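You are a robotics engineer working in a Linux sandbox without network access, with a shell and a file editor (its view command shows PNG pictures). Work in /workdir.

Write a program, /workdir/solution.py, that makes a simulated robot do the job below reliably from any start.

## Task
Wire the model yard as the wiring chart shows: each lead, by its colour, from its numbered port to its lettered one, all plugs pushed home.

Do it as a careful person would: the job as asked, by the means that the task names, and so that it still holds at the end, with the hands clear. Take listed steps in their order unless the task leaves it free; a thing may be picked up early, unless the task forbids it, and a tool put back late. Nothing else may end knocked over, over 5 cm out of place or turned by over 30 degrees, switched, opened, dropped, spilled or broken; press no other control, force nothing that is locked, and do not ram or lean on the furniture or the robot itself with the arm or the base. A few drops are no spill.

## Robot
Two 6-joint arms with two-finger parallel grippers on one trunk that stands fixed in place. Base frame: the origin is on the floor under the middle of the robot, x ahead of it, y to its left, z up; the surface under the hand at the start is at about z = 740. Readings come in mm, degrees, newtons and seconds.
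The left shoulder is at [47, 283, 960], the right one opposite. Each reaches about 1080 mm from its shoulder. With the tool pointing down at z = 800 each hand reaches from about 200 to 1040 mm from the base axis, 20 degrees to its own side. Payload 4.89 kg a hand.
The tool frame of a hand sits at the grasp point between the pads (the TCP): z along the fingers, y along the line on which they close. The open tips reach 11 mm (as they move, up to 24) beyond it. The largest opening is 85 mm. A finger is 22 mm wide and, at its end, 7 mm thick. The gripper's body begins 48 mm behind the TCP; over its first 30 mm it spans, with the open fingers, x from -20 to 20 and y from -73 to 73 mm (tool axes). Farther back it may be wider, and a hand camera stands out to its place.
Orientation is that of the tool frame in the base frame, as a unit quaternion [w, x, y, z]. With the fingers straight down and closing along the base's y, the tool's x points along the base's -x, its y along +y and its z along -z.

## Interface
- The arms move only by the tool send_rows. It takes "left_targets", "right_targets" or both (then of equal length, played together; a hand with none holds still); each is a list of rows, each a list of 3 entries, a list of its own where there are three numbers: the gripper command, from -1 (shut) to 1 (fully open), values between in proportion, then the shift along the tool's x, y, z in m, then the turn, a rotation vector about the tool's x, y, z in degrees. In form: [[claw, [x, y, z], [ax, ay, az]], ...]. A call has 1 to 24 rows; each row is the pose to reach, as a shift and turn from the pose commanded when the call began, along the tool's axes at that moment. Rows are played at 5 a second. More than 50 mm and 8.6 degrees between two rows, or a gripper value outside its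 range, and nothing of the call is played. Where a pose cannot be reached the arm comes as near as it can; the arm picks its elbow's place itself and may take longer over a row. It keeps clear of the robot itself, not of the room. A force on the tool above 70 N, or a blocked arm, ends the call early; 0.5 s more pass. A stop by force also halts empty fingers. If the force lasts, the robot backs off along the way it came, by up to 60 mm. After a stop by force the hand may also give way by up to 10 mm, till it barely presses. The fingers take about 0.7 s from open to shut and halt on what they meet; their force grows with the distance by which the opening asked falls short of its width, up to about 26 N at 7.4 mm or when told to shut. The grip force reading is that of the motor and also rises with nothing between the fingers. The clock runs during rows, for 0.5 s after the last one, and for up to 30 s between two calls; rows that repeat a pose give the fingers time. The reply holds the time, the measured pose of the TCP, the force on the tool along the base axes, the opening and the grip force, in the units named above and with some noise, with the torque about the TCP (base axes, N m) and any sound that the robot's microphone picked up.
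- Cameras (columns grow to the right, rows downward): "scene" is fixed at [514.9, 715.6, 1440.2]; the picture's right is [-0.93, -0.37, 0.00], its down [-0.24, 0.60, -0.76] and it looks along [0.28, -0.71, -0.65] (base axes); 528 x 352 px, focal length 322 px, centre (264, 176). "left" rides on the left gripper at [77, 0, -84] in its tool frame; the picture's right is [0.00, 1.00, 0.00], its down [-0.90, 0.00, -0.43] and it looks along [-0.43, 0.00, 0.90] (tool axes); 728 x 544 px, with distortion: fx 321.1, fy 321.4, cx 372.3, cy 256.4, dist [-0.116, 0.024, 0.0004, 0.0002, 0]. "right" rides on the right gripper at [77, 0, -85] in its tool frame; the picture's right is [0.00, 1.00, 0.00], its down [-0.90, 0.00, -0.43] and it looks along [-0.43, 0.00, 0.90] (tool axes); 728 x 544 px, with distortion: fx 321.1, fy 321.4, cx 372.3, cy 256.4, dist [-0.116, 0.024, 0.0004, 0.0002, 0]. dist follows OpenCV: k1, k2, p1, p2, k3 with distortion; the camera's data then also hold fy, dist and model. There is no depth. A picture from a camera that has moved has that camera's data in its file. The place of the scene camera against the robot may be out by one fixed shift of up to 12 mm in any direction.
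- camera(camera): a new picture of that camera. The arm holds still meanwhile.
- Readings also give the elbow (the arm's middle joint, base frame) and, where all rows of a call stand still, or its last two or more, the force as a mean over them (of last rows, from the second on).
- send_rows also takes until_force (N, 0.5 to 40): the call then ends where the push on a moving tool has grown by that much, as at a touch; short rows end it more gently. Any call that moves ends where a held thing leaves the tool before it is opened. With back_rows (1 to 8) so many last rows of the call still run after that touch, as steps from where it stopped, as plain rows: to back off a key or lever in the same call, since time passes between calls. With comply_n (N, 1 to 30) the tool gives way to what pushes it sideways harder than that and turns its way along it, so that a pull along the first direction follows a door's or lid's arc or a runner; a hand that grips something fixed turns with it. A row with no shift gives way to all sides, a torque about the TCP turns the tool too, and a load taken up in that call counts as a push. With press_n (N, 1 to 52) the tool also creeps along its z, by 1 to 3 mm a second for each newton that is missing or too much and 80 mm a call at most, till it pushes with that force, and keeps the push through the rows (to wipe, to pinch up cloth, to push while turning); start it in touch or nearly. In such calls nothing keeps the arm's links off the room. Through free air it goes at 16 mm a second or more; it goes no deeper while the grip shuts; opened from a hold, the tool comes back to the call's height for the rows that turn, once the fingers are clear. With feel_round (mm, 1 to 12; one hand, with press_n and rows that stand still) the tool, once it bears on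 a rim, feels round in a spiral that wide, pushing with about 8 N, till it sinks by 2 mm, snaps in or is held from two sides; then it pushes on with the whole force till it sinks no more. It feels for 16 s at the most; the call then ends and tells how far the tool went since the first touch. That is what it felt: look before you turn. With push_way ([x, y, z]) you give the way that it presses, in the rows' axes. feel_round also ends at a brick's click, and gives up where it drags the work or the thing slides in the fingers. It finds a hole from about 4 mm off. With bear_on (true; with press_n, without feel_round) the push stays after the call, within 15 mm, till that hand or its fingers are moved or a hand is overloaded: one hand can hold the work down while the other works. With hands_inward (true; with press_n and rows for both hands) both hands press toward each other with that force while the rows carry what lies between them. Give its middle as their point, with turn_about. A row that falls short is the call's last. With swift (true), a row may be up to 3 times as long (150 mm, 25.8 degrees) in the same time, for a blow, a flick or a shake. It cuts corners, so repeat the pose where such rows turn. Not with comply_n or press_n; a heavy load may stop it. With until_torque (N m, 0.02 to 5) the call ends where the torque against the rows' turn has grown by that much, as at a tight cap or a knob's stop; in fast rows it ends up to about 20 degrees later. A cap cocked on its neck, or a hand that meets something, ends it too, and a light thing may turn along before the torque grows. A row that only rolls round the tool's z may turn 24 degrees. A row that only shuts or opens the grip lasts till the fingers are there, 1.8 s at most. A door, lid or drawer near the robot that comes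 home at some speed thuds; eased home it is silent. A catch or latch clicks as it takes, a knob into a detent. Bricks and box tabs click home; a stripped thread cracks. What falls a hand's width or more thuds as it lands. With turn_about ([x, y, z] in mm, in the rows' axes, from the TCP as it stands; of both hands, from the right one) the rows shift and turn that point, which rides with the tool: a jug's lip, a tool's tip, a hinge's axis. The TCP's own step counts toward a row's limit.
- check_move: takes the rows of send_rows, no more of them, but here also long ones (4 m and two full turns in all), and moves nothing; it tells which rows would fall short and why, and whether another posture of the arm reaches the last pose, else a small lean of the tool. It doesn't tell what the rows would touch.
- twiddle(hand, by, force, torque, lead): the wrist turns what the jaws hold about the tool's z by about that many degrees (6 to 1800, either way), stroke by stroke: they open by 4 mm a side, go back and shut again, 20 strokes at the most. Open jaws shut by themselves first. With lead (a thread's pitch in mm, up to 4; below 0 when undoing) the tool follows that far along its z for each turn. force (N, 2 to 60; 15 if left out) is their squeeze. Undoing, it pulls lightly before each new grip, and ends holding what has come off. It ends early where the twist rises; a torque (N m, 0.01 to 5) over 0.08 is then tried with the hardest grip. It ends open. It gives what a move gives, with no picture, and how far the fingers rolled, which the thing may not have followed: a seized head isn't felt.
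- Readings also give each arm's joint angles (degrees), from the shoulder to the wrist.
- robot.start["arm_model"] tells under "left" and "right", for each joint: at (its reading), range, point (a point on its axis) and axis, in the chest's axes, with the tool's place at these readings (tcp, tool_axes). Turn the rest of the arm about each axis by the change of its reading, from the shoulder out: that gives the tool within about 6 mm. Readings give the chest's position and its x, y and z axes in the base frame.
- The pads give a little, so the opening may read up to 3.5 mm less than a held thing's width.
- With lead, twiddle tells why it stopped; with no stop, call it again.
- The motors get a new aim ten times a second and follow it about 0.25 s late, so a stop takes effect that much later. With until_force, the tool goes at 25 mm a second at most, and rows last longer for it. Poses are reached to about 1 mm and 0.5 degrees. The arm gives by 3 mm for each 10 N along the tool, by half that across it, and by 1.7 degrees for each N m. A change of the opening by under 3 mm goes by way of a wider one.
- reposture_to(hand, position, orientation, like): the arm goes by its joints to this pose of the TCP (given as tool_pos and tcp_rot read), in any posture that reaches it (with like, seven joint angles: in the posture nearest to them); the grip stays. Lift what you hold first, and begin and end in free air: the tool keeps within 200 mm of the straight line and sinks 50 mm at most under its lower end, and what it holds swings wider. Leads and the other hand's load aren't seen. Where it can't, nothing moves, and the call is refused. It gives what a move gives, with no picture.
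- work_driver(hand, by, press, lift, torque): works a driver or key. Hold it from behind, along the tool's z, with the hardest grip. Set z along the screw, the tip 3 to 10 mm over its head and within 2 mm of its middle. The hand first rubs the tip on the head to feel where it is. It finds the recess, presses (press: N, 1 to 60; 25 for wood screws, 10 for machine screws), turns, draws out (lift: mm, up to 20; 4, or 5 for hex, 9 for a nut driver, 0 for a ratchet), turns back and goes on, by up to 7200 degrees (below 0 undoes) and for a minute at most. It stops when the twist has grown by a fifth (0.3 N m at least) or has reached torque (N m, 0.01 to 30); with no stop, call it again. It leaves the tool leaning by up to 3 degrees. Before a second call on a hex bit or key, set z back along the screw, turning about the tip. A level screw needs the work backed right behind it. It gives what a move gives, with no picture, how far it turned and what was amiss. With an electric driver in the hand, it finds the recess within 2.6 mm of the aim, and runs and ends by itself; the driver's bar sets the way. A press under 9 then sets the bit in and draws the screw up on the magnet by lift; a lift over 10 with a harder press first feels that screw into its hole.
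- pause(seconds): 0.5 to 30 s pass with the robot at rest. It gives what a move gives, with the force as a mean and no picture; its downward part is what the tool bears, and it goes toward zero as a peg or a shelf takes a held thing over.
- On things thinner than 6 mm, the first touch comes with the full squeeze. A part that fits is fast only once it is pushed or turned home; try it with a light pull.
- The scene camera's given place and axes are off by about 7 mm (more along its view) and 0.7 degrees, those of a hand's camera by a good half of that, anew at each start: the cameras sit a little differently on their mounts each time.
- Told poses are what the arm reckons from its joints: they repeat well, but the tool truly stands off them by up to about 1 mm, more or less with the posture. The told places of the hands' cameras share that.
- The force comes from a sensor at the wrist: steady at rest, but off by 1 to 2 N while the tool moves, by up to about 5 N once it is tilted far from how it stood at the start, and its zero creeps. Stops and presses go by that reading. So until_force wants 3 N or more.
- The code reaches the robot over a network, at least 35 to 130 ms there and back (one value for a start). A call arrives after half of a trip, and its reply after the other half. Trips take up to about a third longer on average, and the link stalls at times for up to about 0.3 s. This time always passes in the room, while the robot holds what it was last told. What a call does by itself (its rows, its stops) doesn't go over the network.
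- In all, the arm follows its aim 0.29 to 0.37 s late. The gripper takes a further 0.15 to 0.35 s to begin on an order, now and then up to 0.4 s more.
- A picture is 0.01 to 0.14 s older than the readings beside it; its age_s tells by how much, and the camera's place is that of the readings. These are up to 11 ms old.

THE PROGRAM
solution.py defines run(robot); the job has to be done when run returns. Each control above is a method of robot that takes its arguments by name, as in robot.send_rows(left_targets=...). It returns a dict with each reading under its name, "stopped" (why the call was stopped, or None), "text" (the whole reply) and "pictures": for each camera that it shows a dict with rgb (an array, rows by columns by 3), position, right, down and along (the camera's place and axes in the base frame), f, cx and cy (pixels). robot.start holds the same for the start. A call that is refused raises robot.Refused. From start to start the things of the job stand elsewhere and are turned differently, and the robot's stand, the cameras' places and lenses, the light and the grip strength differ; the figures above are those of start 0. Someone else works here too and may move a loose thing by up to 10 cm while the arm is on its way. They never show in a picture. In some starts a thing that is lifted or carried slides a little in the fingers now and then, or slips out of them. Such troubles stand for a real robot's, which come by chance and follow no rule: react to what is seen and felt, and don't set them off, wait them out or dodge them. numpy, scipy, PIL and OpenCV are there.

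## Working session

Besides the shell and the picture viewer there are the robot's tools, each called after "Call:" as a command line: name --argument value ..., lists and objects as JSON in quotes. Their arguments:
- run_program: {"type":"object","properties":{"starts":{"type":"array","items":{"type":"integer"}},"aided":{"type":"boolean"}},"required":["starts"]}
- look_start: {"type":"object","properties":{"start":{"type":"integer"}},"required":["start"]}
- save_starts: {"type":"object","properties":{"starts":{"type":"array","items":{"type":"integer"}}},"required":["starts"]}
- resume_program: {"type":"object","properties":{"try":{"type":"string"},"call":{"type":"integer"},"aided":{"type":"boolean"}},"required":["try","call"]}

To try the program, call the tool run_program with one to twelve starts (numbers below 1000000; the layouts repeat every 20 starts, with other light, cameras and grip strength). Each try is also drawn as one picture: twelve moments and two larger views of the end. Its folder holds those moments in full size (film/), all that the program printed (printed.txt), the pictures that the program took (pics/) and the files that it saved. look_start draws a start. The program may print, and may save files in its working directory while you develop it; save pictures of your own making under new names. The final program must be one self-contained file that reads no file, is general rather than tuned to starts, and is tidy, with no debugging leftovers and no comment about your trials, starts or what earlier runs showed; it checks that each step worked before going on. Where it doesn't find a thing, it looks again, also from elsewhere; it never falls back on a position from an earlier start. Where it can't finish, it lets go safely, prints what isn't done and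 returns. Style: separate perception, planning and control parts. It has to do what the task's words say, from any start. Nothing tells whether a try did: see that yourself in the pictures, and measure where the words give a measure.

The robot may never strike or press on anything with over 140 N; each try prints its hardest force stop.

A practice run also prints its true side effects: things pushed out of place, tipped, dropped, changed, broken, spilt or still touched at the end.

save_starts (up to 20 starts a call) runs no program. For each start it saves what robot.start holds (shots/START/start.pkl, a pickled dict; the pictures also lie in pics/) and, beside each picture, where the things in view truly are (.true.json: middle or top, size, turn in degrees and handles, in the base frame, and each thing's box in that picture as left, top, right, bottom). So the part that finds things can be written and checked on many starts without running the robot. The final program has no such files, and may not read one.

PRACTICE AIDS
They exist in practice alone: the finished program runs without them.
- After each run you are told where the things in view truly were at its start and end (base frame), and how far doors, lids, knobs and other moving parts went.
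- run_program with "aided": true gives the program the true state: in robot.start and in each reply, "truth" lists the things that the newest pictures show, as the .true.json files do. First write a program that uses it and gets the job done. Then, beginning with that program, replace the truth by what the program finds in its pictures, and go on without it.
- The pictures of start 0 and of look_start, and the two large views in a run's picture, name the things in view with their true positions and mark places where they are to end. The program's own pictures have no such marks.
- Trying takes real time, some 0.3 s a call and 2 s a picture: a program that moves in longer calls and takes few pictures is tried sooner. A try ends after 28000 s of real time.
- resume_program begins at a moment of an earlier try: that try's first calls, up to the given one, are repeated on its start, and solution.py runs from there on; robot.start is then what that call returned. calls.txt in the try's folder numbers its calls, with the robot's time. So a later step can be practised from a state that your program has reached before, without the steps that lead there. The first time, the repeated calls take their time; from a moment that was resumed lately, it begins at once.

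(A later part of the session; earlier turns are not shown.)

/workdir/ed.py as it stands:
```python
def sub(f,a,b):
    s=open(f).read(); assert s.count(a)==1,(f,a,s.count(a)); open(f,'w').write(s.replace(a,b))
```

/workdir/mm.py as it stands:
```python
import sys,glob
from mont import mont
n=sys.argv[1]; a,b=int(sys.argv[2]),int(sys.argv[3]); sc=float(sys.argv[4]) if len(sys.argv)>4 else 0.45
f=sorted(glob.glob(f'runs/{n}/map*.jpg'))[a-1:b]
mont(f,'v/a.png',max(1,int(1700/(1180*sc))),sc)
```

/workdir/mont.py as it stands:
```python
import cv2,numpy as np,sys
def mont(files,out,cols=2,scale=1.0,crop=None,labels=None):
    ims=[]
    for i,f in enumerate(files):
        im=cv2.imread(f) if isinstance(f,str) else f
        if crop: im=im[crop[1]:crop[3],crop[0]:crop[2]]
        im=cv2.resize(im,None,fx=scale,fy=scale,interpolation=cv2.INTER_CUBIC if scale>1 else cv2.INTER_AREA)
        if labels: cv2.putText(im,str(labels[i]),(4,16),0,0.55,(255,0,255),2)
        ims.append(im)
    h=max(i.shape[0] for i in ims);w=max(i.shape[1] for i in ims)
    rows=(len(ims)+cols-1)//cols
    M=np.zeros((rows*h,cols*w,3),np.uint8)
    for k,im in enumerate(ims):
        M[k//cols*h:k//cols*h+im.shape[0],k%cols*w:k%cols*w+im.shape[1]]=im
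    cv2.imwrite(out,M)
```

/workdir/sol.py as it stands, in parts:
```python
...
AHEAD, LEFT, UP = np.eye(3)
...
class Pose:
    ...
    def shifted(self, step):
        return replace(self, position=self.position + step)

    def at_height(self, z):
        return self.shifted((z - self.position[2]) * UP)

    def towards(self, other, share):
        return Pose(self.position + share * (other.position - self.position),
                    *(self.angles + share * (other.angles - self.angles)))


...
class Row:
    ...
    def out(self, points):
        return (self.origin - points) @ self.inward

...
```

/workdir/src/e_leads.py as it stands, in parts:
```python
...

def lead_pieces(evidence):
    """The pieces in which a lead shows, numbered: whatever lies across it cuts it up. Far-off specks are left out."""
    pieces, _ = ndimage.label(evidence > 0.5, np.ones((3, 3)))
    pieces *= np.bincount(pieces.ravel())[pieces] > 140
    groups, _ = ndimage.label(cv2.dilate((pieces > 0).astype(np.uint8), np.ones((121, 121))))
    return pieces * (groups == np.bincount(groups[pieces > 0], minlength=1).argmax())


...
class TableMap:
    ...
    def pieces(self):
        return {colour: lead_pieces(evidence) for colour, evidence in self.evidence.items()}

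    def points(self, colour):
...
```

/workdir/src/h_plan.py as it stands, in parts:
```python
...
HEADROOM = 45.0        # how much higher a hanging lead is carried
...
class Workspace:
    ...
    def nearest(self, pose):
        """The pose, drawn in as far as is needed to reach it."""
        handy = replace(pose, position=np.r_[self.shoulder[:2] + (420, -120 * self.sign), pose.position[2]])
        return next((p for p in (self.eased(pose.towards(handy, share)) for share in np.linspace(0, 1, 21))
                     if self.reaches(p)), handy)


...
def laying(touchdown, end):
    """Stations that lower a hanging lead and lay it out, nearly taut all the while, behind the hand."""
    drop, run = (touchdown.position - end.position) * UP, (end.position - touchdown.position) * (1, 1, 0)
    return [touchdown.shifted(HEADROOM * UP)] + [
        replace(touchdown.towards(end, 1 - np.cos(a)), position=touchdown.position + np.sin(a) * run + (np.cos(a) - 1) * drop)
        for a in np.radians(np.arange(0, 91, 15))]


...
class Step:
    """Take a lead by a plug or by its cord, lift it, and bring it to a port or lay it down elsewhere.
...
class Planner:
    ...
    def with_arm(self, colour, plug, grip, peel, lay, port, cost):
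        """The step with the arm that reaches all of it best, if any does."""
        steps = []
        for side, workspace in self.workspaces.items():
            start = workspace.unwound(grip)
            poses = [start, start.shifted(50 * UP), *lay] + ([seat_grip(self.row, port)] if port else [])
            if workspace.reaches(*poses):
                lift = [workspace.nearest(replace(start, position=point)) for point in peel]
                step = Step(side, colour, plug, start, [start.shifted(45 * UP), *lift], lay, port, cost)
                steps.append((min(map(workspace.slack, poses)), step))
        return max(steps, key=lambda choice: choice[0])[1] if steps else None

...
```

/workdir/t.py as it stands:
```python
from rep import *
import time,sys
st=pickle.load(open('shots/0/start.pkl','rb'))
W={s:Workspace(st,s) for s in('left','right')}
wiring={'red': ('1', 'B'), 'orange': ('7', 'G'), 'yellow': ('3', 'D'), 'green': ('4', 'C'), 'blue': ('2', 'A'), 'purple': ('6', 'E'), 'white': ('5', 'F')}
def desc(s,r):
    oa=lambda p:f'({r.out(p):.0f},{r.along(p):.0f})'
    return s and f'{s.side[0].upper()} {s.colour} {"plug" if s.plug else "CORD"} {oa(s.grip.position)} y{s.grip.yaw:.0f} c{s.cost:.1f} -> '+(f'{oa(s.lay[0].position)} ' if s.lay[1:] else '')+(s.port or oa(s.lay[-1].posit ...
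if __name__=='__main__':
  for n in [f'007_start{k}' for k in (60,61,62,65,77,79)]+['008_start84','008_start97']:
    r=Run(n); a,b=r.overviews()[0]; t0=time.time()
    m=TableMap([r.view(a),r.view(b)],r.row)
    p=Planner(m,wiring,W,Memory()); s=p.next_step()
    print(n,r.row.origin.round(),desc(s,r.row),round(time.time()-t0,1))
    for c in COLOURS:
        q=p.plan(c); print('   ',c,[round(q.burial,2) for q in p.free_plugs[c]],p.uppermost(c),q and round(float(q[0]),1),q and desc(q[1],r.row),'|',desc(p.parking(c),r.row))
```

Call:
run_program --starts '[100,102,105,117,113,120]'

```text
start 100: the program ran to its end; ended at 1106 s after 590 calls; force stops 0; side effects: none; picture: runs/009_start100/film.png
truly, at the start (base frame, mm): red lead middle [543.0, -116.0, 743.0]; red plug middle [662.0, -69.0, 747.0], turned -81.0 degrees; red plug middle [671.0, -123.0, 747.0], turned -81.0 degrees; blue lead middle [563.0, 377.0, 743.0]; blue plug middle [691.0, 380.0, 747.0], turned -101.0 degrees; blue plug middle [681.0, 327.0, 747.0], turned -101.0 degrees; yellow lead middle [587.0, -269.0, 744.0]; yellow plug middle [709.0, -310.0, 747.0], turned -121.0 degrees; yellow plug middle [681.0, -356.0, 747.0], turned -121.0 degrees; green lead middle [622.0, 173.0, 743.0]; green plug middle [747.0, 147.0, 747.0], turned -114.0 degrees; green plug middle [725.0, 97.0, 747.0], turned -114.0 degrees; white lead middle [576.0, -280.0, 744.0]; white plug middle [679.0, -200.0, 747.0], turned -69.0 degrees; white plug middle [699.0, -253.0, 747.0], turned -67.0 degrees; purple lead middle [626.0, 282.0, 743.0]
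truly, at the end (base frame, mm): red lead middle [658.0, 193.0, 753.0]; red plug middle [776.0, 260.0, 775.0], turned -90.0 degrees; red plug middle [776.0, 108.0, 774.0], turned -90.0 degrees; blue lead middle [673.0, 170.0, 769.0]; blue plug middle [776.0, 300.0, 774.0], turned 90.0 degrees; blue plug middle [776.0, 72.0, 774.0], turned -90.0 degrees; yellow lead middle [658.0, 114.0, 751.0]; yellow plug middle [776.0, 180.0, 774.0], turned -90.0 degrees; yellow plug middle [776.0, 36.0, 775.0], turned -90.0 degrees; green lead middle [664.0, 114.0, 755.0]; green plug middle [776.0, 220.0, 774.0], turned -90.0 degrees; green plug middle [776.0, 0.0, 775.0], turned -90.0 degrees; white lead middle [716.0, -100.0, 757.0]; white plug middle [776.0, -230.0, 774.0], turned 90.0 degrees; white plug middle [776.0, -36.0, 774.0], turned 90.0 degrees; purple lead middle [661.0, -107.0, 769.0]
the plug doesn't go into port F
all leads are wired

start 102: the program ran to its end; ended at 2474 s after 1159 calls; force stops 0; side effects: none; picture: runs/009_start102/film.png
truly, at the start (base frame, mm): red lead middle [670.0, -159.0, 744.0]; red plug middle [798.0, -170.0, 747.0], turned -106.0 degrees; red plug middle [782.0, -222.0, 747.0], turned -108.0 degrees; blue lead middle [655.0, 170.0, 743.0]; blue plug middle [760.0, 243.0, 747.0], turned -67.0 degrees; blue plug middle [781.0, 194.0, 747.0], turned -67.0 degrees; yellow lead middle [761.0, -417.0, 743.0]; yellow plug middle [886.0, -446.0, 747.0], turned -116.0 degrees; yellow plug middle [863.0, -495.0, 747.0], turned -116.0 degrees; green lead middle [666.0, 62.0, 743.0]; green plug middle [792.0, 46.0, 747.0], turned -120.0 degrees; green plug middle [776.0, -7.0, 747.0], turned -110.0 degrees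; white lead middle [728.0, -260.0, 743.0]; white plug middle [858.0, -236.0, 747.0], turned -104.0 degrees; white plug middle [845.0, -289.0, 747.0], turned -104.0 degrees; purple lead middle [743.0, 80.0, 743.0]
truly, at the end (base frame, mm): red lead middle [758.0, 78.0, 753.0]; red plug middle [875.0, 160.0, 775.0], turned -90.0 degrees; red plug middle [876.0, 8.0, 774.0], turned -90.0 degrees; blue lead middle [766.0, 85.0, 752.0]; blue plug middle [876.0, 200.0, 774.0], turned -90.0 degrees; blue plug middle [876.0, -28.0, 774.0], turned -90.0 degrees; yellow lead middle [466.0, -128.0, 750.0]; yellow plug middle [468.0, 19.0, 747.0], turned -148.0 degrees; yellow plug middle [432.0, -315.0, 748.0], turned 111.0 degrees; green lead middle [537.0, -226.0, 754.0]; green plug middle [497.0, -52.0, 750.0], turned 174.0 degrees; green plug middle [495.0, -405.0, 747.0], turned 17.0 degrees; white lead middle [763.0, -248.0, 753.0]; white plug middle [876.0, -136.0, 774.0], turned -90.0 degrees; white plug middle [876.0, -330.0, 774.0], turned -90.0 degrees; purple lead middle [757.0, -242.0, 753.0]
the fingers closed to 19.6 mm on the yellow plug
the fingers closed to 19.6 mm on the yellow plug
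the fingers closed to 19.6 mm on the yellow plug
the fingers closed to 19.6 mm on the yellow plug
the fingers closed to 19.6 mm on the green plug
the fingers closed to 19.6 mm on the green plug
the fingers closed to 19.6 mm on the yellow plug
the fingers closed to 19.6 mm on the yellow plug
not done: yellow in port 3, yellow in port D, green in port 4, green in port C

start 105: the program ran to its end; ended at 883 s after 465 calls; force stops 0; side effects: none; picture: runs/009_start105/film.png
truly, at the start (base frame, mm): red lead middle [672.0, -67.0, 743.0]; red plug middle [795.0, -72.0, 747.0], turned -100.0 degrees; red plug middle [791.0, -125.0, 747.0], turned -110.0 degrees; blue lead middle [680.0, 415.0, 748.0]; blue plug middle [805.0, 396.0, 747.0], turned -114.0 degrees; blue plug middle [784.0, 347.0, 747.0], turned -114.0 degrees; yellow lead middle [549.0, -308.0, 743.0]; yellow plug middle [673.0, -278.0, 747.0], turned -88.0 degrees; yellow plug middle [675.0, -332.0, 747.0], turned -88.0 degrees; green lead middle [607.0, 54.0, 743.0]; green plug middle [720.0, 119.0, 747.0], turned -70.0 degrees; green plug middle [731.0, 72.0, 747.0], turned -70.0 degrees; white lead middle [646.0, -156.0, 743.0]; white plug middle [766.0, -202.0, 747.0], turned -123.0 degrees; white plug middle [736.0, -247.0, 747.0], turned -123.0 degrees; purple lead middle [657.0, 267.0, 743.0]
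truly, at the end (base frame, mm): red lead middle [717.0, 165.0, 771.0]; red plug middle [826.0, 260.0, 774.0], turned 90.0 degrees; red plug middle [826.0, 108.0, 775.0], turned -90.0 degrees; blue lead middle [718.0, 169.0, 759.0]; blue plug middle [826.0, 300.0, 774.0], turned 90.0 degrees; blue plug middle [826.0, 72.0, 774.0], turned -90.0 degrees; yellow lead middle [707.0, 114.0, 753.0]; yellow plug middle [826.0, 180.0, 775.0], turned -90.0 degrees; yellow plug middle [826.0, 36.0, 774.0], turned -90.0 degrees; green lead middle [714.0, 112.0, 752.0]; green plug middle [826.0, 220.0, 774.0], turned -90.0 degrees; green plug middle [826.0, 0.0, 774.0], turned -90.0 degrees; white lead middle [712.0, -144.0, 758.0]; white plug middle [826.0, -36.0, 774.0], turned 90.0 degrees; white plug middle [826.0, -230.0, 774.0], turned -90.0 degrees; purple lead middle [705.0, -138.0, 759.0]
all leads are wired

start 117: the program ran to its end; ended at 1070 s after 520 calls; force stops 0; side effects: none; picture: runs/009_start117/film.png
truly, at the start (base frame, mm): red lead middle [526.0, -115.0, 743.0]; red plug middle [630.0, -57.0, 747.0], turned -87.0 degrees; red plug middle [661.0, -105.0, 747.0], turned -72.0 degrees; blue lead middle [610.0, 268.0, 745.0]; blue plug middle [710.0, 346.0, 747.0], turned -67.0 degrees; blue plug middle [736.0, 298.0, 747.0], turned -59.0 degrees; yellow lead middle [665.0, -395.0, 743.0]; yellow plug middle [774.0, -327.0, 747.0], turned -70.0 degrees; yellow plug middle [793.0, -378.0, 747.0], turned -70.0 degrees; green lead middle [539.0, 41.0, 744.0]; green plug middle [665.0, 63.0, 747.0], turned -92.0 degrees; green plug middle [664.0, 9.0, 747.0], turned -95.0 degrees; white lead middle [537.0, -170.0,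 744.0]; white plug middle [664.0, -193.0, 747.0], turned -108.0 degrees; white plug middle [644.0, -242.0, 747.0], turned -115.0 degrees; purple lead middle [603.0, 254.0, 743.0]
truly, at the end (base frame, mm): red lead middle [657.0, 188.0, 754.0]; red plug middle [776.0, 260.0, 774.0], turned -90.0 degrees; red plug middle [776.0, 108.0, 774.0], turned -90.0 degrees; blue lead middle [667.0, 186.0, 752.0]; blue plug middle [776.0, 300.0, 775.0], turned -90.0 degrees; blue plug middle [776.0, 72.0, 775.0], turned -90.0 degrees; yellow lead middle [656.0, 112.0, 754.0]; yellow plug middle [776.0, 180.0, 774.0], turned -90.0 degrees; yellow plug middle [776.0, 36.0, 774.0], turned -90.0 degrees; green lead middle [665.0, 108.0, 751.0]; green plug middle [776.0, 220.0, 774.0], turned -90.0 degrees; green plug middle [776.0, 0.0, 774.0], turned -90.0 degrees; white lead middle [661.0, -139.0, 755.0]; white plug middle [776.0, -36.0, 774.0], turned -89.0 degrees; white plug middle [776.0, -230.0, 775.0], turned -90.0 degrees; purple lead middle [656.0, -123.0, 752.0]
all leads are wired

start 113: the program ran to its end; ended at 959 s after 496 calls; force stops 0; side effects: none; picture: runs/009_start113/film.png
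truly, at the start (base frame, mm): red lead middle [588.0, -89.0, 743.0]; red plug middle [715.0, -91.0, 747.0], turned -101.0 degrees; red plug middle [704.0, -143.0, 747.0], turned -102.0 degrees; blue lead middle [521.0, 195.0, 743.0]; blue plug middle [649.0, 207.0, 747.0], turned -97.0 degrees; blue plug middle [642.0, 153.0, 747.0], turned -97.0 degrees; yellow lead middle [684.0, -411.0, 743.0]; yellow plug middle [784.0, -331.0, 747.0], turned -64.0 degrees; yellow plug middle [808.0, -379.0, 747.0], turned -64.0 degrees; green lead middle [624.0, 140.0, 743.0]; green plug middle [752.0, 134.0, 747.0], turned -105.0 degrees; green plug middle [739.0, 82.0, 747.0], turned -104.0 degrees; white lead middle [615.0, -209.0, 743.0]; white plug middle [741.0, -183.0, 747.0], turned -91.0 degrees; white plug middle [740.0, -237.0, 747.0], turned -91.0 degrees; purple lead middle [589.0, 228.0, 747.0]
truly, at the end (base frame, mm): red lead middle [657.0, 180.0, 754.0]; red plug middle [776.0, 260.0, 774.0], turned -90.0 degrees; red plug middle [776.0, 108.0, 775.0], turned -90.0 degrees; blue lead middle [667.0, 187.0, 751.0]; blue plug middle [776.0, 300.0, 774.0], turned -90.0 degrees; blue plug middle [776.0, 72.0, 774.0], turned -90.0 degrees; yellow lead middle [673.0, 101.0, 761.0]; yellow plug middle [776.0, 180.0, 774.0], turned -90.0 degrees; yellow plug middle [776.0, 36.0, 774.0], turned -90.0 degrees; green lead middle [664.0, 108.0, 753.0]; green plug middle [776.0, 220.0, 774.0], turned -90.0 degrees; green plug middle [776.0, 0.0, 774.0], turned -90.0 degrees; white lead middle [661.0, -136.0, 752.0]; white plug middle [776.0, -36.0, 774.0], turned -90.0 degrees; white plug middle [776.0, -230.0, 774.0], turned -90.0 degrees; purple lead middle [655.0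, -133.0, 755.0]
the fingers met something beside the red plug
all leads are wired

start 120: the program ran to its end; ended at 1090 s after 543 calls; force stops 0; side effects: none; picture: runs/009_start120/film.png
truly, at the start (base frame, mm): red lead middle [543.0, -116.0, 743.0]; red plug middle [662.0, -69.0, 747.0], turned -81.0 degrees; red plug middle [671.0, -123.0, 747.0], turned -81.0 degrees; blue lead middle [563.0, 377.0, 743.0]; blue plug middle [691.0, 380.0, 747.0], turned -101.0 degrees; blue plug middle [681.0, 327.0, 747.0], turned -101.0 degrees; yellow lead middle [587.0, -269.0, 744.0]; yellow plug middle [709.0, -310.0, 747.0], turned -121.0 degrees; yellow plug middle [681.0, -356.0, 747.0], turned -121.0 degrees; green lead middle [622.0, 173.0, 743.0]; green plug middle [747.0, 147.0, 747.0], turned -114.0 degrees; green plug middle [725.0, 97.0, 747.0], turned -114.0 degrees; white lead middle [576.0, -280.0, 744.0]; white plug middle [679.0, -200.0, 747.0], turned -69.0 degrees; white plug middle [699.0, -253.0, 747.0], turned -67.0 degrees; purple lead middle [626.0, 282.0, 743.0]
truly, at the end (base frame, mm): red lead middle [658.0, 169.0, 757.0]; red plug middle [776.0, 260.0, 774.0], turned -90.0 degrees; red plug middle [776.0, 108.0, 774.0], turned -90.0 degrees; blue lead middle [670.0, 174.0, 757.0]; blue plug middle [776.0, 300.0, 774.0], turned 90.0 degrees; blue plug middle [776.0, 72.0, 774.0], turned -90.0 degrees; yellow lead middle [657.0, 99.0, 754.0]; yellow plug middle [776.0, 180.0, 774.0], turned -90.0 degrees; yellow plug middle [776.0, 36.0, 775.0], turned -90.0 degrees; green lead middle [666.0, 123.0, 757.0]; green plug middle [776.0, 220.0, 774.0], turned -90.0 degrees; green plug middle [776.0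, 0.0, 774.0], turned -146.0 degrees; white lead middle [664.0, -133.0, 753.0]; white plug middle [776.0, -36.0, 774.0], turned -90.0 degrees; white plug middle [776.0, -230.0, 775.0], turned -90.0 degrees; purple lead middle [657.0, -135.0, 751.0]
all leads are wired
```

```bash
cd /workdir; grep -E "STEP|SETBACK|pop|misfit" runs/009_start102/log.txt | cut -c1-110 | head -50; python mm.py 009_start102 1 24 0.36
```

```text
misfit 0.14
misfit 0.1
STEP 1 R orange plug (47,-17) y14 c1.0 -> (455,215) (455,-209) b0.46
STEP 2 R red plug (99,-74) y0 c1.5 -> (395,-185) (395,239)
STEP 3 R orange plug (456,-209) y-86 c3.2 -> (425,65) (425,-359) b0.48
STEP 4 R white plug (48,-188) y-10 c0.1 -> (336,5) F
STEP 5 R white plug (317,-58) y116 c0.0 -> 5
STEP 6 R purple plug (57,92) y-28 c0.1 -> (336,45) E
STEP 7 R purple plug (334,47) y132 c0.0 -> 6
STEP 8 R green plug (102,148) y-30 c2.0 -> (320,-275) (320,149)
STEP 9 L blue plug (114,290) y22 c0.1 -> (336,307) 2
STEP 10 L blue plug (338,300) y132 c0.0 -> A
STEP 11 R yellow plug (31,-395) y-24 c3.0 -> (320,-25) (320,-449)
STEP 12 R orange plug (418,15) y86 c0.1 -> (265,-373) 7
STEP 13 R orange plug (264,-366) y-98 c0.0 -> G
STEP 14 L red plug (395,-113) y-74 c0.1 -> (336,343) 1
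STEP 15 L red plug (312,348) y120 c0.0 -> B
STEP 16 R yellow plug (310,-43) y88 c2.5 -> (455,-215) (455,209)
STEP 17 R green plug (321,149) y90 c3.0 -> (395,-275) (395,149)
STEP 18 R yellow plug (457,209) y88 c4.7 -> (455,-305) (455,119)
STEP 19 R green plug (396,148) y92 c4.6 -> (395,-155) (395,269)
STEP 20 R green plug (397,269) y88 c6.1 -> (395,-185) (395,239) b0.39
STEP 21 R yellow plug (461,115) y82 c6.1 -> (455,-125) (455,299)
STEP 22 R green plug (395,238) y92 c7.4 -> (395,-215) (395,209)
STEP 23 R yellow plug (457,300) y84 c7.6 -> (455,-245) (455,179)
STEP 24 R green plug (396,209) y88 c9.0 -> (395,-275) (395,149)
STEP 25 R yellow plug (458,178) y88 c9.4 -> (455,-305) (455,119)
STEP 26 R green plug (398,146) y84 c10.7 -> (395,-365) (395,59)
STEP 27 R yellow plug (457,116) y88 c10.8 -> (455,-365) (455,59)
STEP 28 R yellow plug (433,73) y140 c12.3 -> (440,-95) (440,329)
STEP 29 R yellow plug (457,-73) y-92 c13.7 -> (455,125) (455,-299)
STEP 30 R yellow plug (466,50) y62 c15.3 -> (395,-125) (395,299)
STEP 31 R yellow plug (399,304) y68 c16.7 -> (455,-305) (455,119)
STEP 32 R yellow plug (458,-264) y-50 c18.2 -> (440,-95) (440,329)
STEP 33 R green plug (377,55) y100 c12.1 -> (425,-395) (425,29)
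STEP 34 R green plug (423,27) y98 c13.7 -> (350,-215) (350,209)
STEP 35 R green plug (354,-164) y-78 c15.1 -> (410,35) (410,-389)
STEP 36 R green plug (417,2) y54 c16.8 -> (335,-215) (335,209)
STEP 37 R green plug (338,216) y58 c18.1 -> (410,-395) (410,29)
STEP 38 R green plug (415,33) y64 c19.7 -> (350,-215) (350,209)
STEP 39 R yellow plug (483,-27) y-24 c19.2 -> (455,-185) (455,239)
SETBACK the fingers closed to 19.6 mm on the yellow plug
STEP 40 R yellow plug (483,-26) y-26 c19.1 -> (455,-215) (455,209)
SETBACK the fingers closed to 19.6 mm on the yellow plug
STEP 41 L yellow plug (445,331) y70 c19.2 -> (455,245) (455,-179)
STEP 42 R yellow plug (467,204) y120 c20.9 -> (455,-275) (455,149)
SETBACK the fingers closed to 19.6 mm on the yellow plug
STEP 43 R yellow plug (467,203) y120 c20.9 -> (455,-275) (455,149)
SETBACK the fingers closed to 19.6 mm on the yellow plug
STEP 44 L yellow plug (455,-176) y-92 c20.9 -> (455,155) (455,-269)
```

View /workdir/v/a.png

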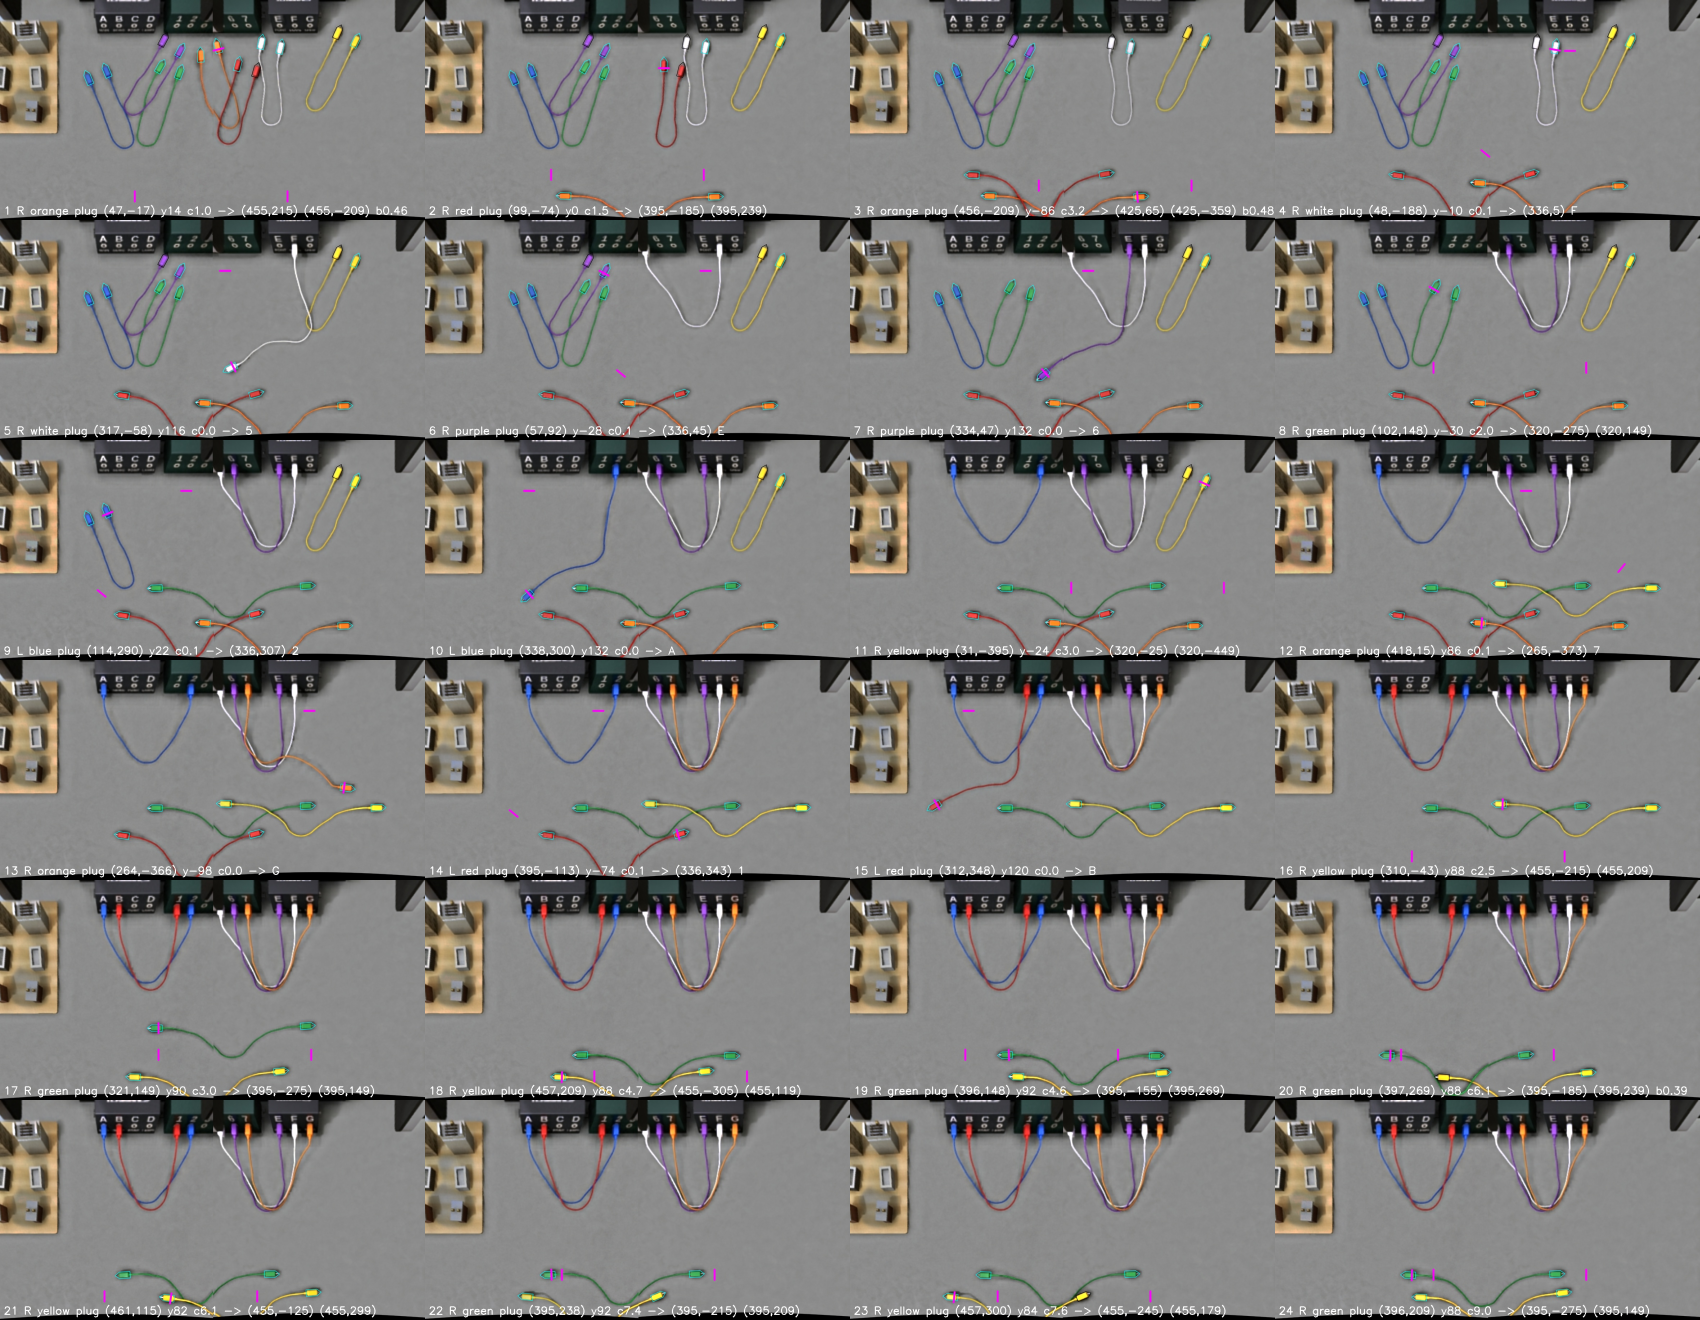

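```bash
cd /workdir && for s in 100 120 105 117 113; do echo == $s; grep -E "STEP|SETBACK|pop" runs/009_start$s/log.txt | cut -c6-75 | paste - - ; done; python mm.py 009_start100 1 24 0.36 && cp v/a.png v/a1.png && python mm.py 009_start120 1 24 0.36
```

```text
== 100
1 R yellow plug (113,-355) y-30 c1.1 -> (455,155) (455,-269) b0.61	2 R red plug (132,-71) y12 c1.4 -> (395,-215) (395,209) b0.76
3 R white plug (320,-309) y-116 c0.4 -> (328,-142) F	4 R white plug (51,-230) y-0 c2.0 -> (395,5) (395,-419) from F
 right 192.2 [737.6, -230.5, 795.6] F [0.7, 0.3, -0.3] w 14.0 None ['h	5 R orange plug (121,25) y14 c0.1 -> (336,-343) 7
6 R orange plug (333,-350) y-130 c0.0 -> G	7 R white plug (400,-428) y-68 c0.1 -> (336,5) F
CK the plug doesn't go into port F	8 R white plug (257,-65) y116 c0.1 -> (336,5) F
9 R white plug (252,-52) y-140 c0.0 -> 5	10 L green plug (68,99) y-24 c1.9 -> (320,185) (320,-239)
11 L yellow plug (452,134) y90 c0.1 -> (336,-55) D	12 L yellow plug (332,-58) y-126 c0.0 -> 3
13 L purple plug (39,276) y-14 c1.5 -> (455,-155) (455,269)	14 L red plug (396,209) y88 c0.1 -> (290,-30) B
15 L red plug (271,3) y-114 c0.0 -> 1	16 L green plug (321,-238) y-88 c0.1 -> (336,235) 4
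17 L green plug (333,237) y132 c0.0 -> C	18 L blue plug (115,329) y-10 c0.1 -> (336,307) 2
19 L blue plug (281,239) y130 c0.0 -> A b0.42	20 R purple plug (457,269) y88 c0.1 -> (336,-307) 6
21 R purple plug (285,-243) y-134 c0.0 -> E	
== 120
1 R yellow plug (113,-354) y-30 c1.1 -> (455,155) (455,-269) b0.60	2 L green plug (67,98) y-24 c1.4 -> (395,215) (395,-209)
3 L purple plug (54,223) y-14 c2.2 -> (395,425) (395,1)	4 L green plug (396,-205) y-92 c3.5 -> (335,95) (335,-329) b0.34
5 L blue plug (114,329) y-8 c0.1 -> (336,307) 2	6 L blue plug (276,238) y128 c0.0 -> A
7 R white plug (116,-212) y-58 c2.4 -> (425,-25) (425,-449)	8 L red plug (125,-115) y8 c0.1 -> (336,343) 1
9 L red plug (328,343) y130 c0.0 -> B	10 R white plug (418,-455) y-132 c3.9 -> (425,-455) (425,-31) b0.39
11 R orange plug (120,25) y14 c0.1 -> (290,-398) 7	12 R orange plug (281,-396) y-116 c0.0 -> G
13 L yellow plug (456,-268) y-88 c0.1 -> (336,271) 3	14 L yellow plug (279,217) y108 c0.0 -> D
15 R purple plug (392,413) y82 c0.1 -> (290,-362) 6	16 R purple plug (279,-357) y-120 c0.0 -> E
17 R white plug (426,-304) y-114 c0.1 -> (265,-301) 5	18 R white plug (250,-293) y-165 c0.0 -> F
19 L green plug (316,70) y84 c0.1 -> (336,-15) C	20 L green plug (346,1) y-110 c0.0 -> 4
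== 105
1 L red plug (53,-122) y-16 c1.0 -> (455,215) (455,-209) b0.44	2 R white plug (107,-243) y-30 c0.4 -> (328,-142) F
3 R white plug (311,-156) y150 c0.0 -> 5	4 R yellow plug (173,-278) y0 c1.6 -> (455,-5) (455,419)
5 R orange plug (65,25) y-10 c0.1 -> (336,-343) 7	6 R orange plug (345,-333) y-128 c0.0 -> G
7 L purple plug (78,200) y-20 c1.7 -> (350,215) (350,-209)	8 L green plug (123,108) y50 c0.1 -> (336,-15) C
9 L green plug (341,-10) y-134 c0.0 -> 4	10 L yellow plug (455,421) y88 c0.1 -> (336,-55) D
11 L yellow plug (291,-45) y-128 c0.0 -> 3	12 L red plug (456,-206) y-88 c0.1 -> (336,343) 1
13 L red plug (282,262) y132 c0.0 -> B b0.55	14 L blue plug (61,349) y-20 c0.1 -> (336,307) 2
15 L blue plug (281,250) y128 c0.0 -> A b0.61	16 R purple plug (351,-206) y-90 c0.1 -> (336,45) E
17 R purple plug (332,50) y134 c0.0 -> 6 b0.35	
== 117
1 L orange plug (58,-29) y-12 c1.0 -> (455,215) (455,-209) b0.55	2 L blue plug (84,344) y22 c1.8 -> (380,-65) (380,359) b0.23
3 L purple plug (55,257) y-22 c2.1 -> (440,-5) (440,419)	4 L green plug (80,34) y18 c0.1 -> (336,235) 4
5 L green plug (342,237) y134 c0.0 -> C	6 R yellow plug (19,-329) y18 c0.1 -> (307,-35) D
7 L yellow plug (313,-52) y-128 c0.0 -> 3	8 L blue plug (371,-36) y-86 c3.1 -> (380,125) (380,-299) b0.48
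9 L blue plug (366,89) y82 c0.1 -> (336,65) A	10 L blue plug (265,101) y-126 c0.0 -> 2
11 L white plug (150,-238) y-22 c1.6 -> (380,125) (380,-299)	12 L red plug (165,-56) y4 c0.1 -> (336,25) B
13 L red plug (338,27) y-130 c0.0 -> 1	14 R purple plug (440,420) y88 c0.1 -> (290,-362) 6
15 R purple plug (282,-355) y-118 c0.0 -> E	16 R orange plug (455,-209) y-88 c0.1 -> (336,-35) G
17 R orange plug (317,-25) y128 c0.0 -> 7	18 R white plug (379,-299) y-88 c0.1 -> (336,5) F
19 R white plug (329,-20) y132 c0.0 -> 5	
== 113
1 L orange plug (99,-49) y20 c1.0 -> (455,215) (455,-209) b0.43	2 L green plug (56,81) y-16 c1.6 -> (410,365) (410,-59) b0.42
3 L red plug (161,-44) y-34 c1.9 -> (350,275) (350,-149)	CK the fingers met something beside the red plug
4 L red plug (161,-44) y-34 c1.9 -> (350,275) (350,-149)	5 R white plug (54,-237) y2 c0.1 -> (290,60) F
6 R white plug (286,55) y120 c0.0 -> 5	7 R purple plug (81,208) y6 c0.1 -> (336,45) E
8 R purple plug (254,-2) y118 c0.0 -> 6	9 L blue plug (146,207) y-12 c0.1 -> (336,65) A
10 L blue plug (290,100) y-126 c0.0 -> 2	11 L red plug (350,-147) y-92 c0.1 -> (336,343) 1
12 L red plug (328,343) y130 c0.0 -> B	13 L green plug (412,-55) y-84 c0.1 -> (336,235) 4
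14 L green plug (323,199) y132 c0.0 -> C	15 R yellow plug (-14,-383) y24 c0.2 -> (396,142) 3
16 L yellow plug (407,141) y-189 c0.0 -> D	17 R orange plug (447,-206) y-108 c0.6 -> (336,-35) G
18 R orange plug (309,-113) y132 c0.0 -> 7	
```

View /workdir/v/a1.png

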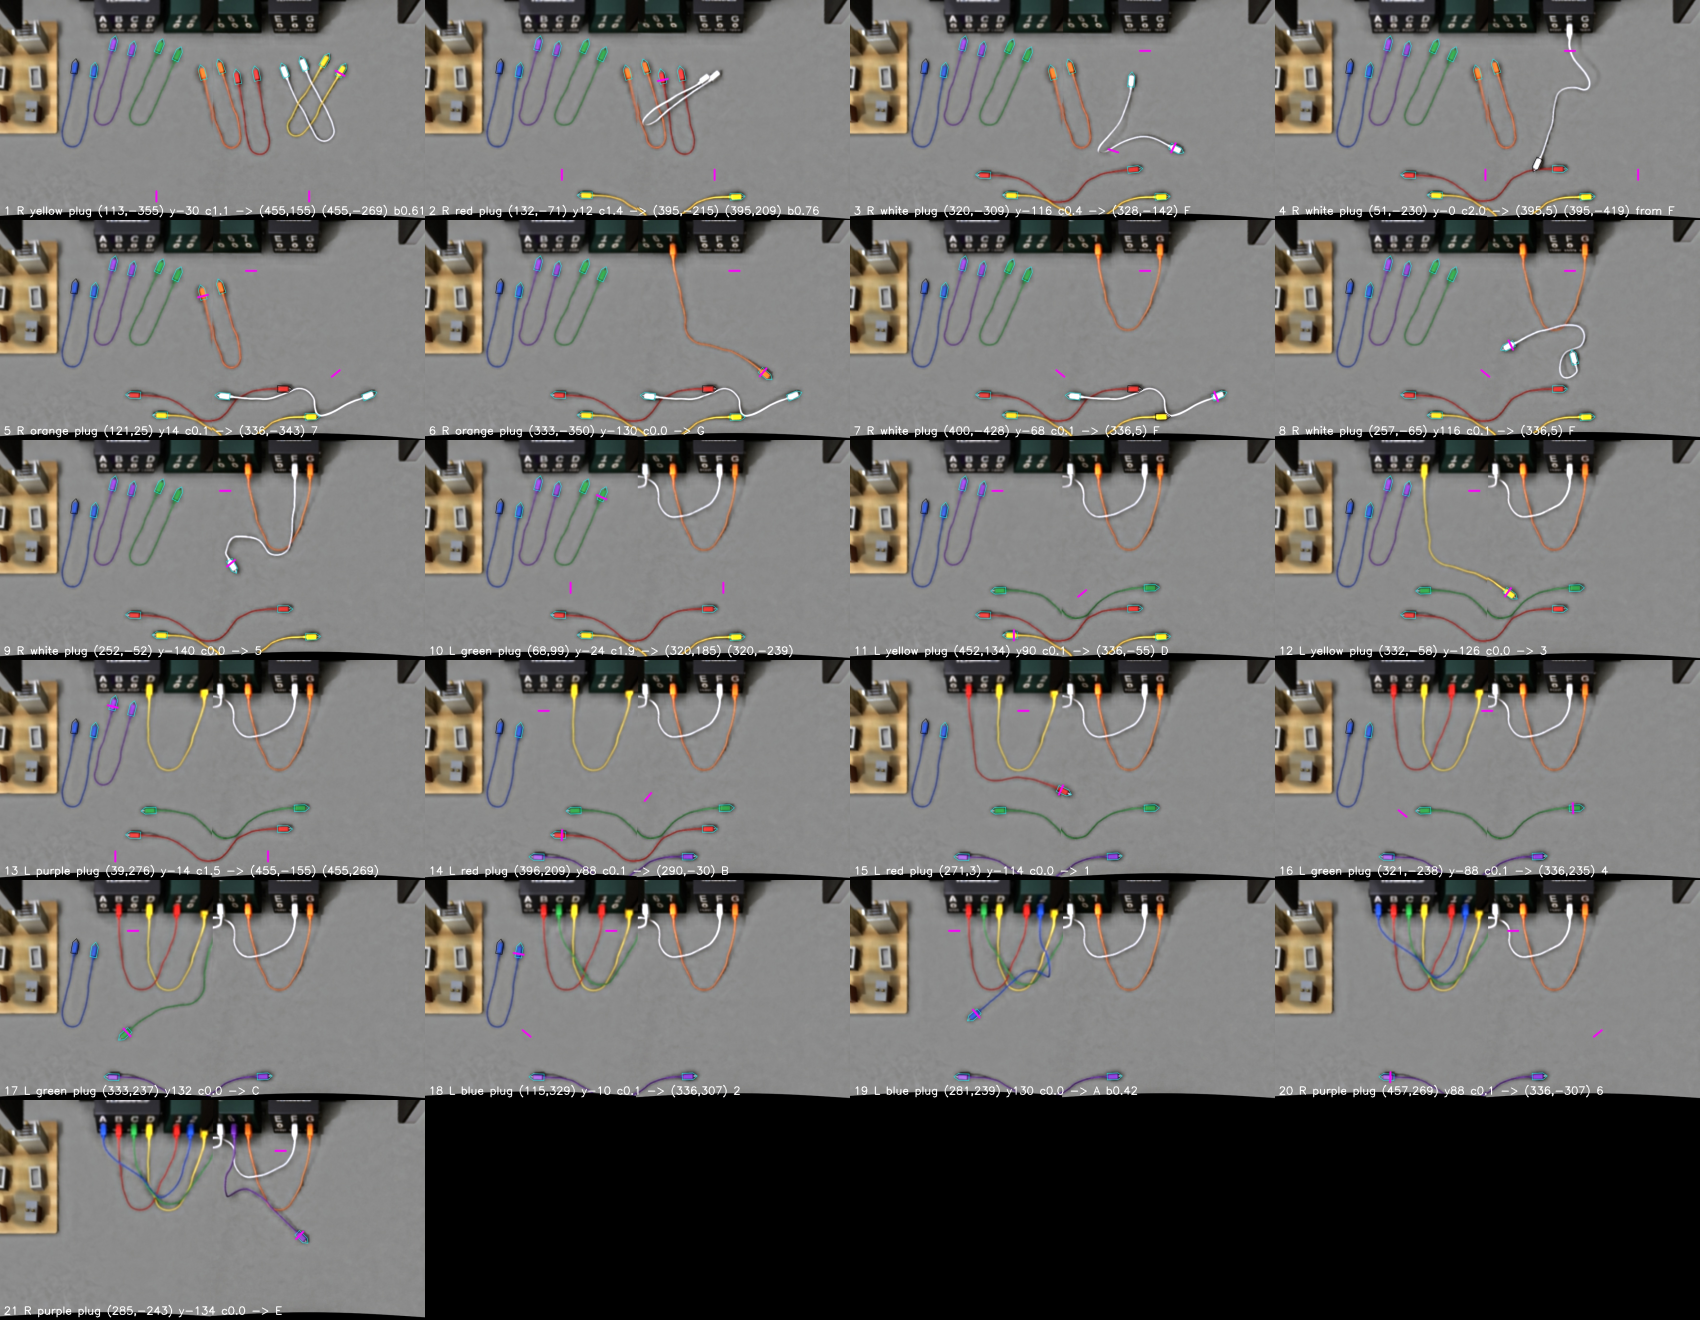

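```bash
cd /workdir && python - <<'E'
from ed import sub
f='src/e_leads.py'
sub(f,'''def lead_pieces(evidence):
    """The pieces in which a lead shows, numbered: whatever lies across it cuts it up. Far-off specks are left out."""
    pieces, _ = ndimage.label(evidence > 0.5, np.ones((3, 3)))
    pieces *= np.bincount(pieces.ravel())[pieces] > 140
    groups, _ = ndimage.label(cv2.dilate((pieces > 0).astype(np.uint8), np.ones((121, 121))))
    return pieces * (groups == np.bincount(groups[pieces > 0], minlength=1).argmax())
''','''def lead_pieces(evidence, hidden):
    """The pieces into which whatever lies across a lead cuts it, numbered. Specks and far-off things are left out."""
    blobs, _ = ndimage.label(evidence > 0.5, np.ones((3, 3)))
    lead = (blobs > 0) & (np.bincount(blobs.ravel())[blobs] > 140)
    groups, _ = ndimage.label(cv2.dilate(lead.astype(np.uint8), np.ones((121, 121))))
    lead &= groups == np.bincount(groups[lead], minlength=1).argmax()
    return ndimage.label(lead | hidden, np.ones((3, 3)))[0] * lead
''')
sub(f,'''        return {colour: lead_pieces(evidence) for colour, evidence in self.evidence.items()}
''','''        hidden = ndimage.binary_dilation(self.scenery | (self.image.max(2) == 0), iterations=6, border_value=1)
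        return {colour: lead_pieces(evidence, hidden) for colour, evidence in self.evidence.items()}
''')
f='src/h_plan.py'
sub(f,'''    return [touchdown.shifted(HEADROOM * UP)] + [
        replace(touchdown.towards(end, 1 - np.cos(a)), position=touchdown.position + np.sin(a) * run + (np.cos(a) - 1) * drop)
        for a in np.radians(np.arange(0, 91, 15))]
''','''    return [replace(touchdown.towards(end, 1 - np.cos(a)), position=touchdown.position + np.sin(a) * run + (np.cos(a) - 1) * drop)
            for a in np.radians(np.arange(0, 91, 15))]
''')
sub(f,'''                lift = [workspace.nearest(replace(start, position=point)) for point in peel]
                step = Step(side, colour, plug, start, [start.shifted(45 * UP), *lift], lay, port, cost)
''','''                lift = [start.shifted(45 * UP), *(workspace.nearest(replace(start, position=point)) for point in peel)]
                arrival = workspace.nearest(lay[0].at_height(peel[-1][2]))
                step = Step(side, colour, plug, start, lift, [arrival, *lay], port, cost)
''')
E
grep -n "lay\b\|lay\[" src/*.py dev.py t.py | cut -c1-170
```

```text
src/h_plan.py:88:    """Stations that lower a hanging lead and lay it out, nearly taut all the while, behind the hand."""
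src/h_plan.py:121:    """Take a lead by a plug or by its cord, lift it, and bring it to a port or lay it down elsewhere.
src/h_plan.py:130:    lay: list[Pose]
src/h_plan.py:138:        if len(self.lay) == 1:
src/h_plan.py:140:        end = self.lay[-1].at_height(self.grip.position[2])
src/h_plan.py:213:    def with_arm(self, colour, plug, grip, peel, lay, port, cost):
src/h_plan.py:218:            poses = [start, start.shifted(50 * UP), *lay] + ([seat_grip(self.row, port)] if port else [])
src/h_plan.py:221:                arrival = workspace.nearest(lay[0].at_height(peel[-1][2]))
src/h_plan.py:222:                step = Step(side, colour, plug, start, lift, [arrival, *lay], port, cost)
src/h_plan.py:363:            lay = laying(Pose(np.r_[landing[:2], height], wrap(inward + flip)),
src/h_plan.py:365:            step = self.with_arm(colour, None, cord_grip(point, yaw + flip), [np.r_[point[:2], height + HEADROOM]], lay, None, cost)
src/h_plan.py:366:            if step and abs(step.grip.yaw - lay[0].yaw) <= 180:
src/m_control.py:55:    def play(self, poses, **options):
src/m_control.py:92:        stop = self.play(self.path(stations, speed) + [stations[-1]] * rest)
src/m_control.py:112:        return self.play(self.path(stations, speed), until_force=force) is not None
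src/m_control.py:116:        self.play([self.aim] * 3)
src/n_skills.py:55:    def carry(self, lift, lay):
src/n_skills.py:58:        self.move(lay[0], speed=150, rest=4 if lay[1:] else 0)
src/n_skills.py:59:        if lay[1:]:
src/n_skills.py:60:            self.move(*lay[1:], speed=140)
src/p_job.py:96:            self.make_room(step.side, [step.grip, *step.lift, *step.lay])
src/p_job.py:104:            hand.carry(step.lift, step.lay)
dev.py:25:        d=f'{s.side[0].upper()} {s.colour} {"plug" if s.plug else "CORD"} {oa(s.grip.position)} y{s.grip.yaw:.0f} c{s.cost:.1f} -> '+(f'{oa(s.lay[0].position)} 
dev.py:26:        marks=[(p.position,p.yaw) for p in (s.grip,s.lay[0],s.lay[-1])]
t.py:8:    return s and f'{s.side[0].upper()} {s.colour} {"plug" if s.plug else "CORD"} {oa(s.grip.position)} y{s.grip.yaw:.0f} c{s.cost:.1f} -> '+(f'{oa(s.lay[0].positio
```

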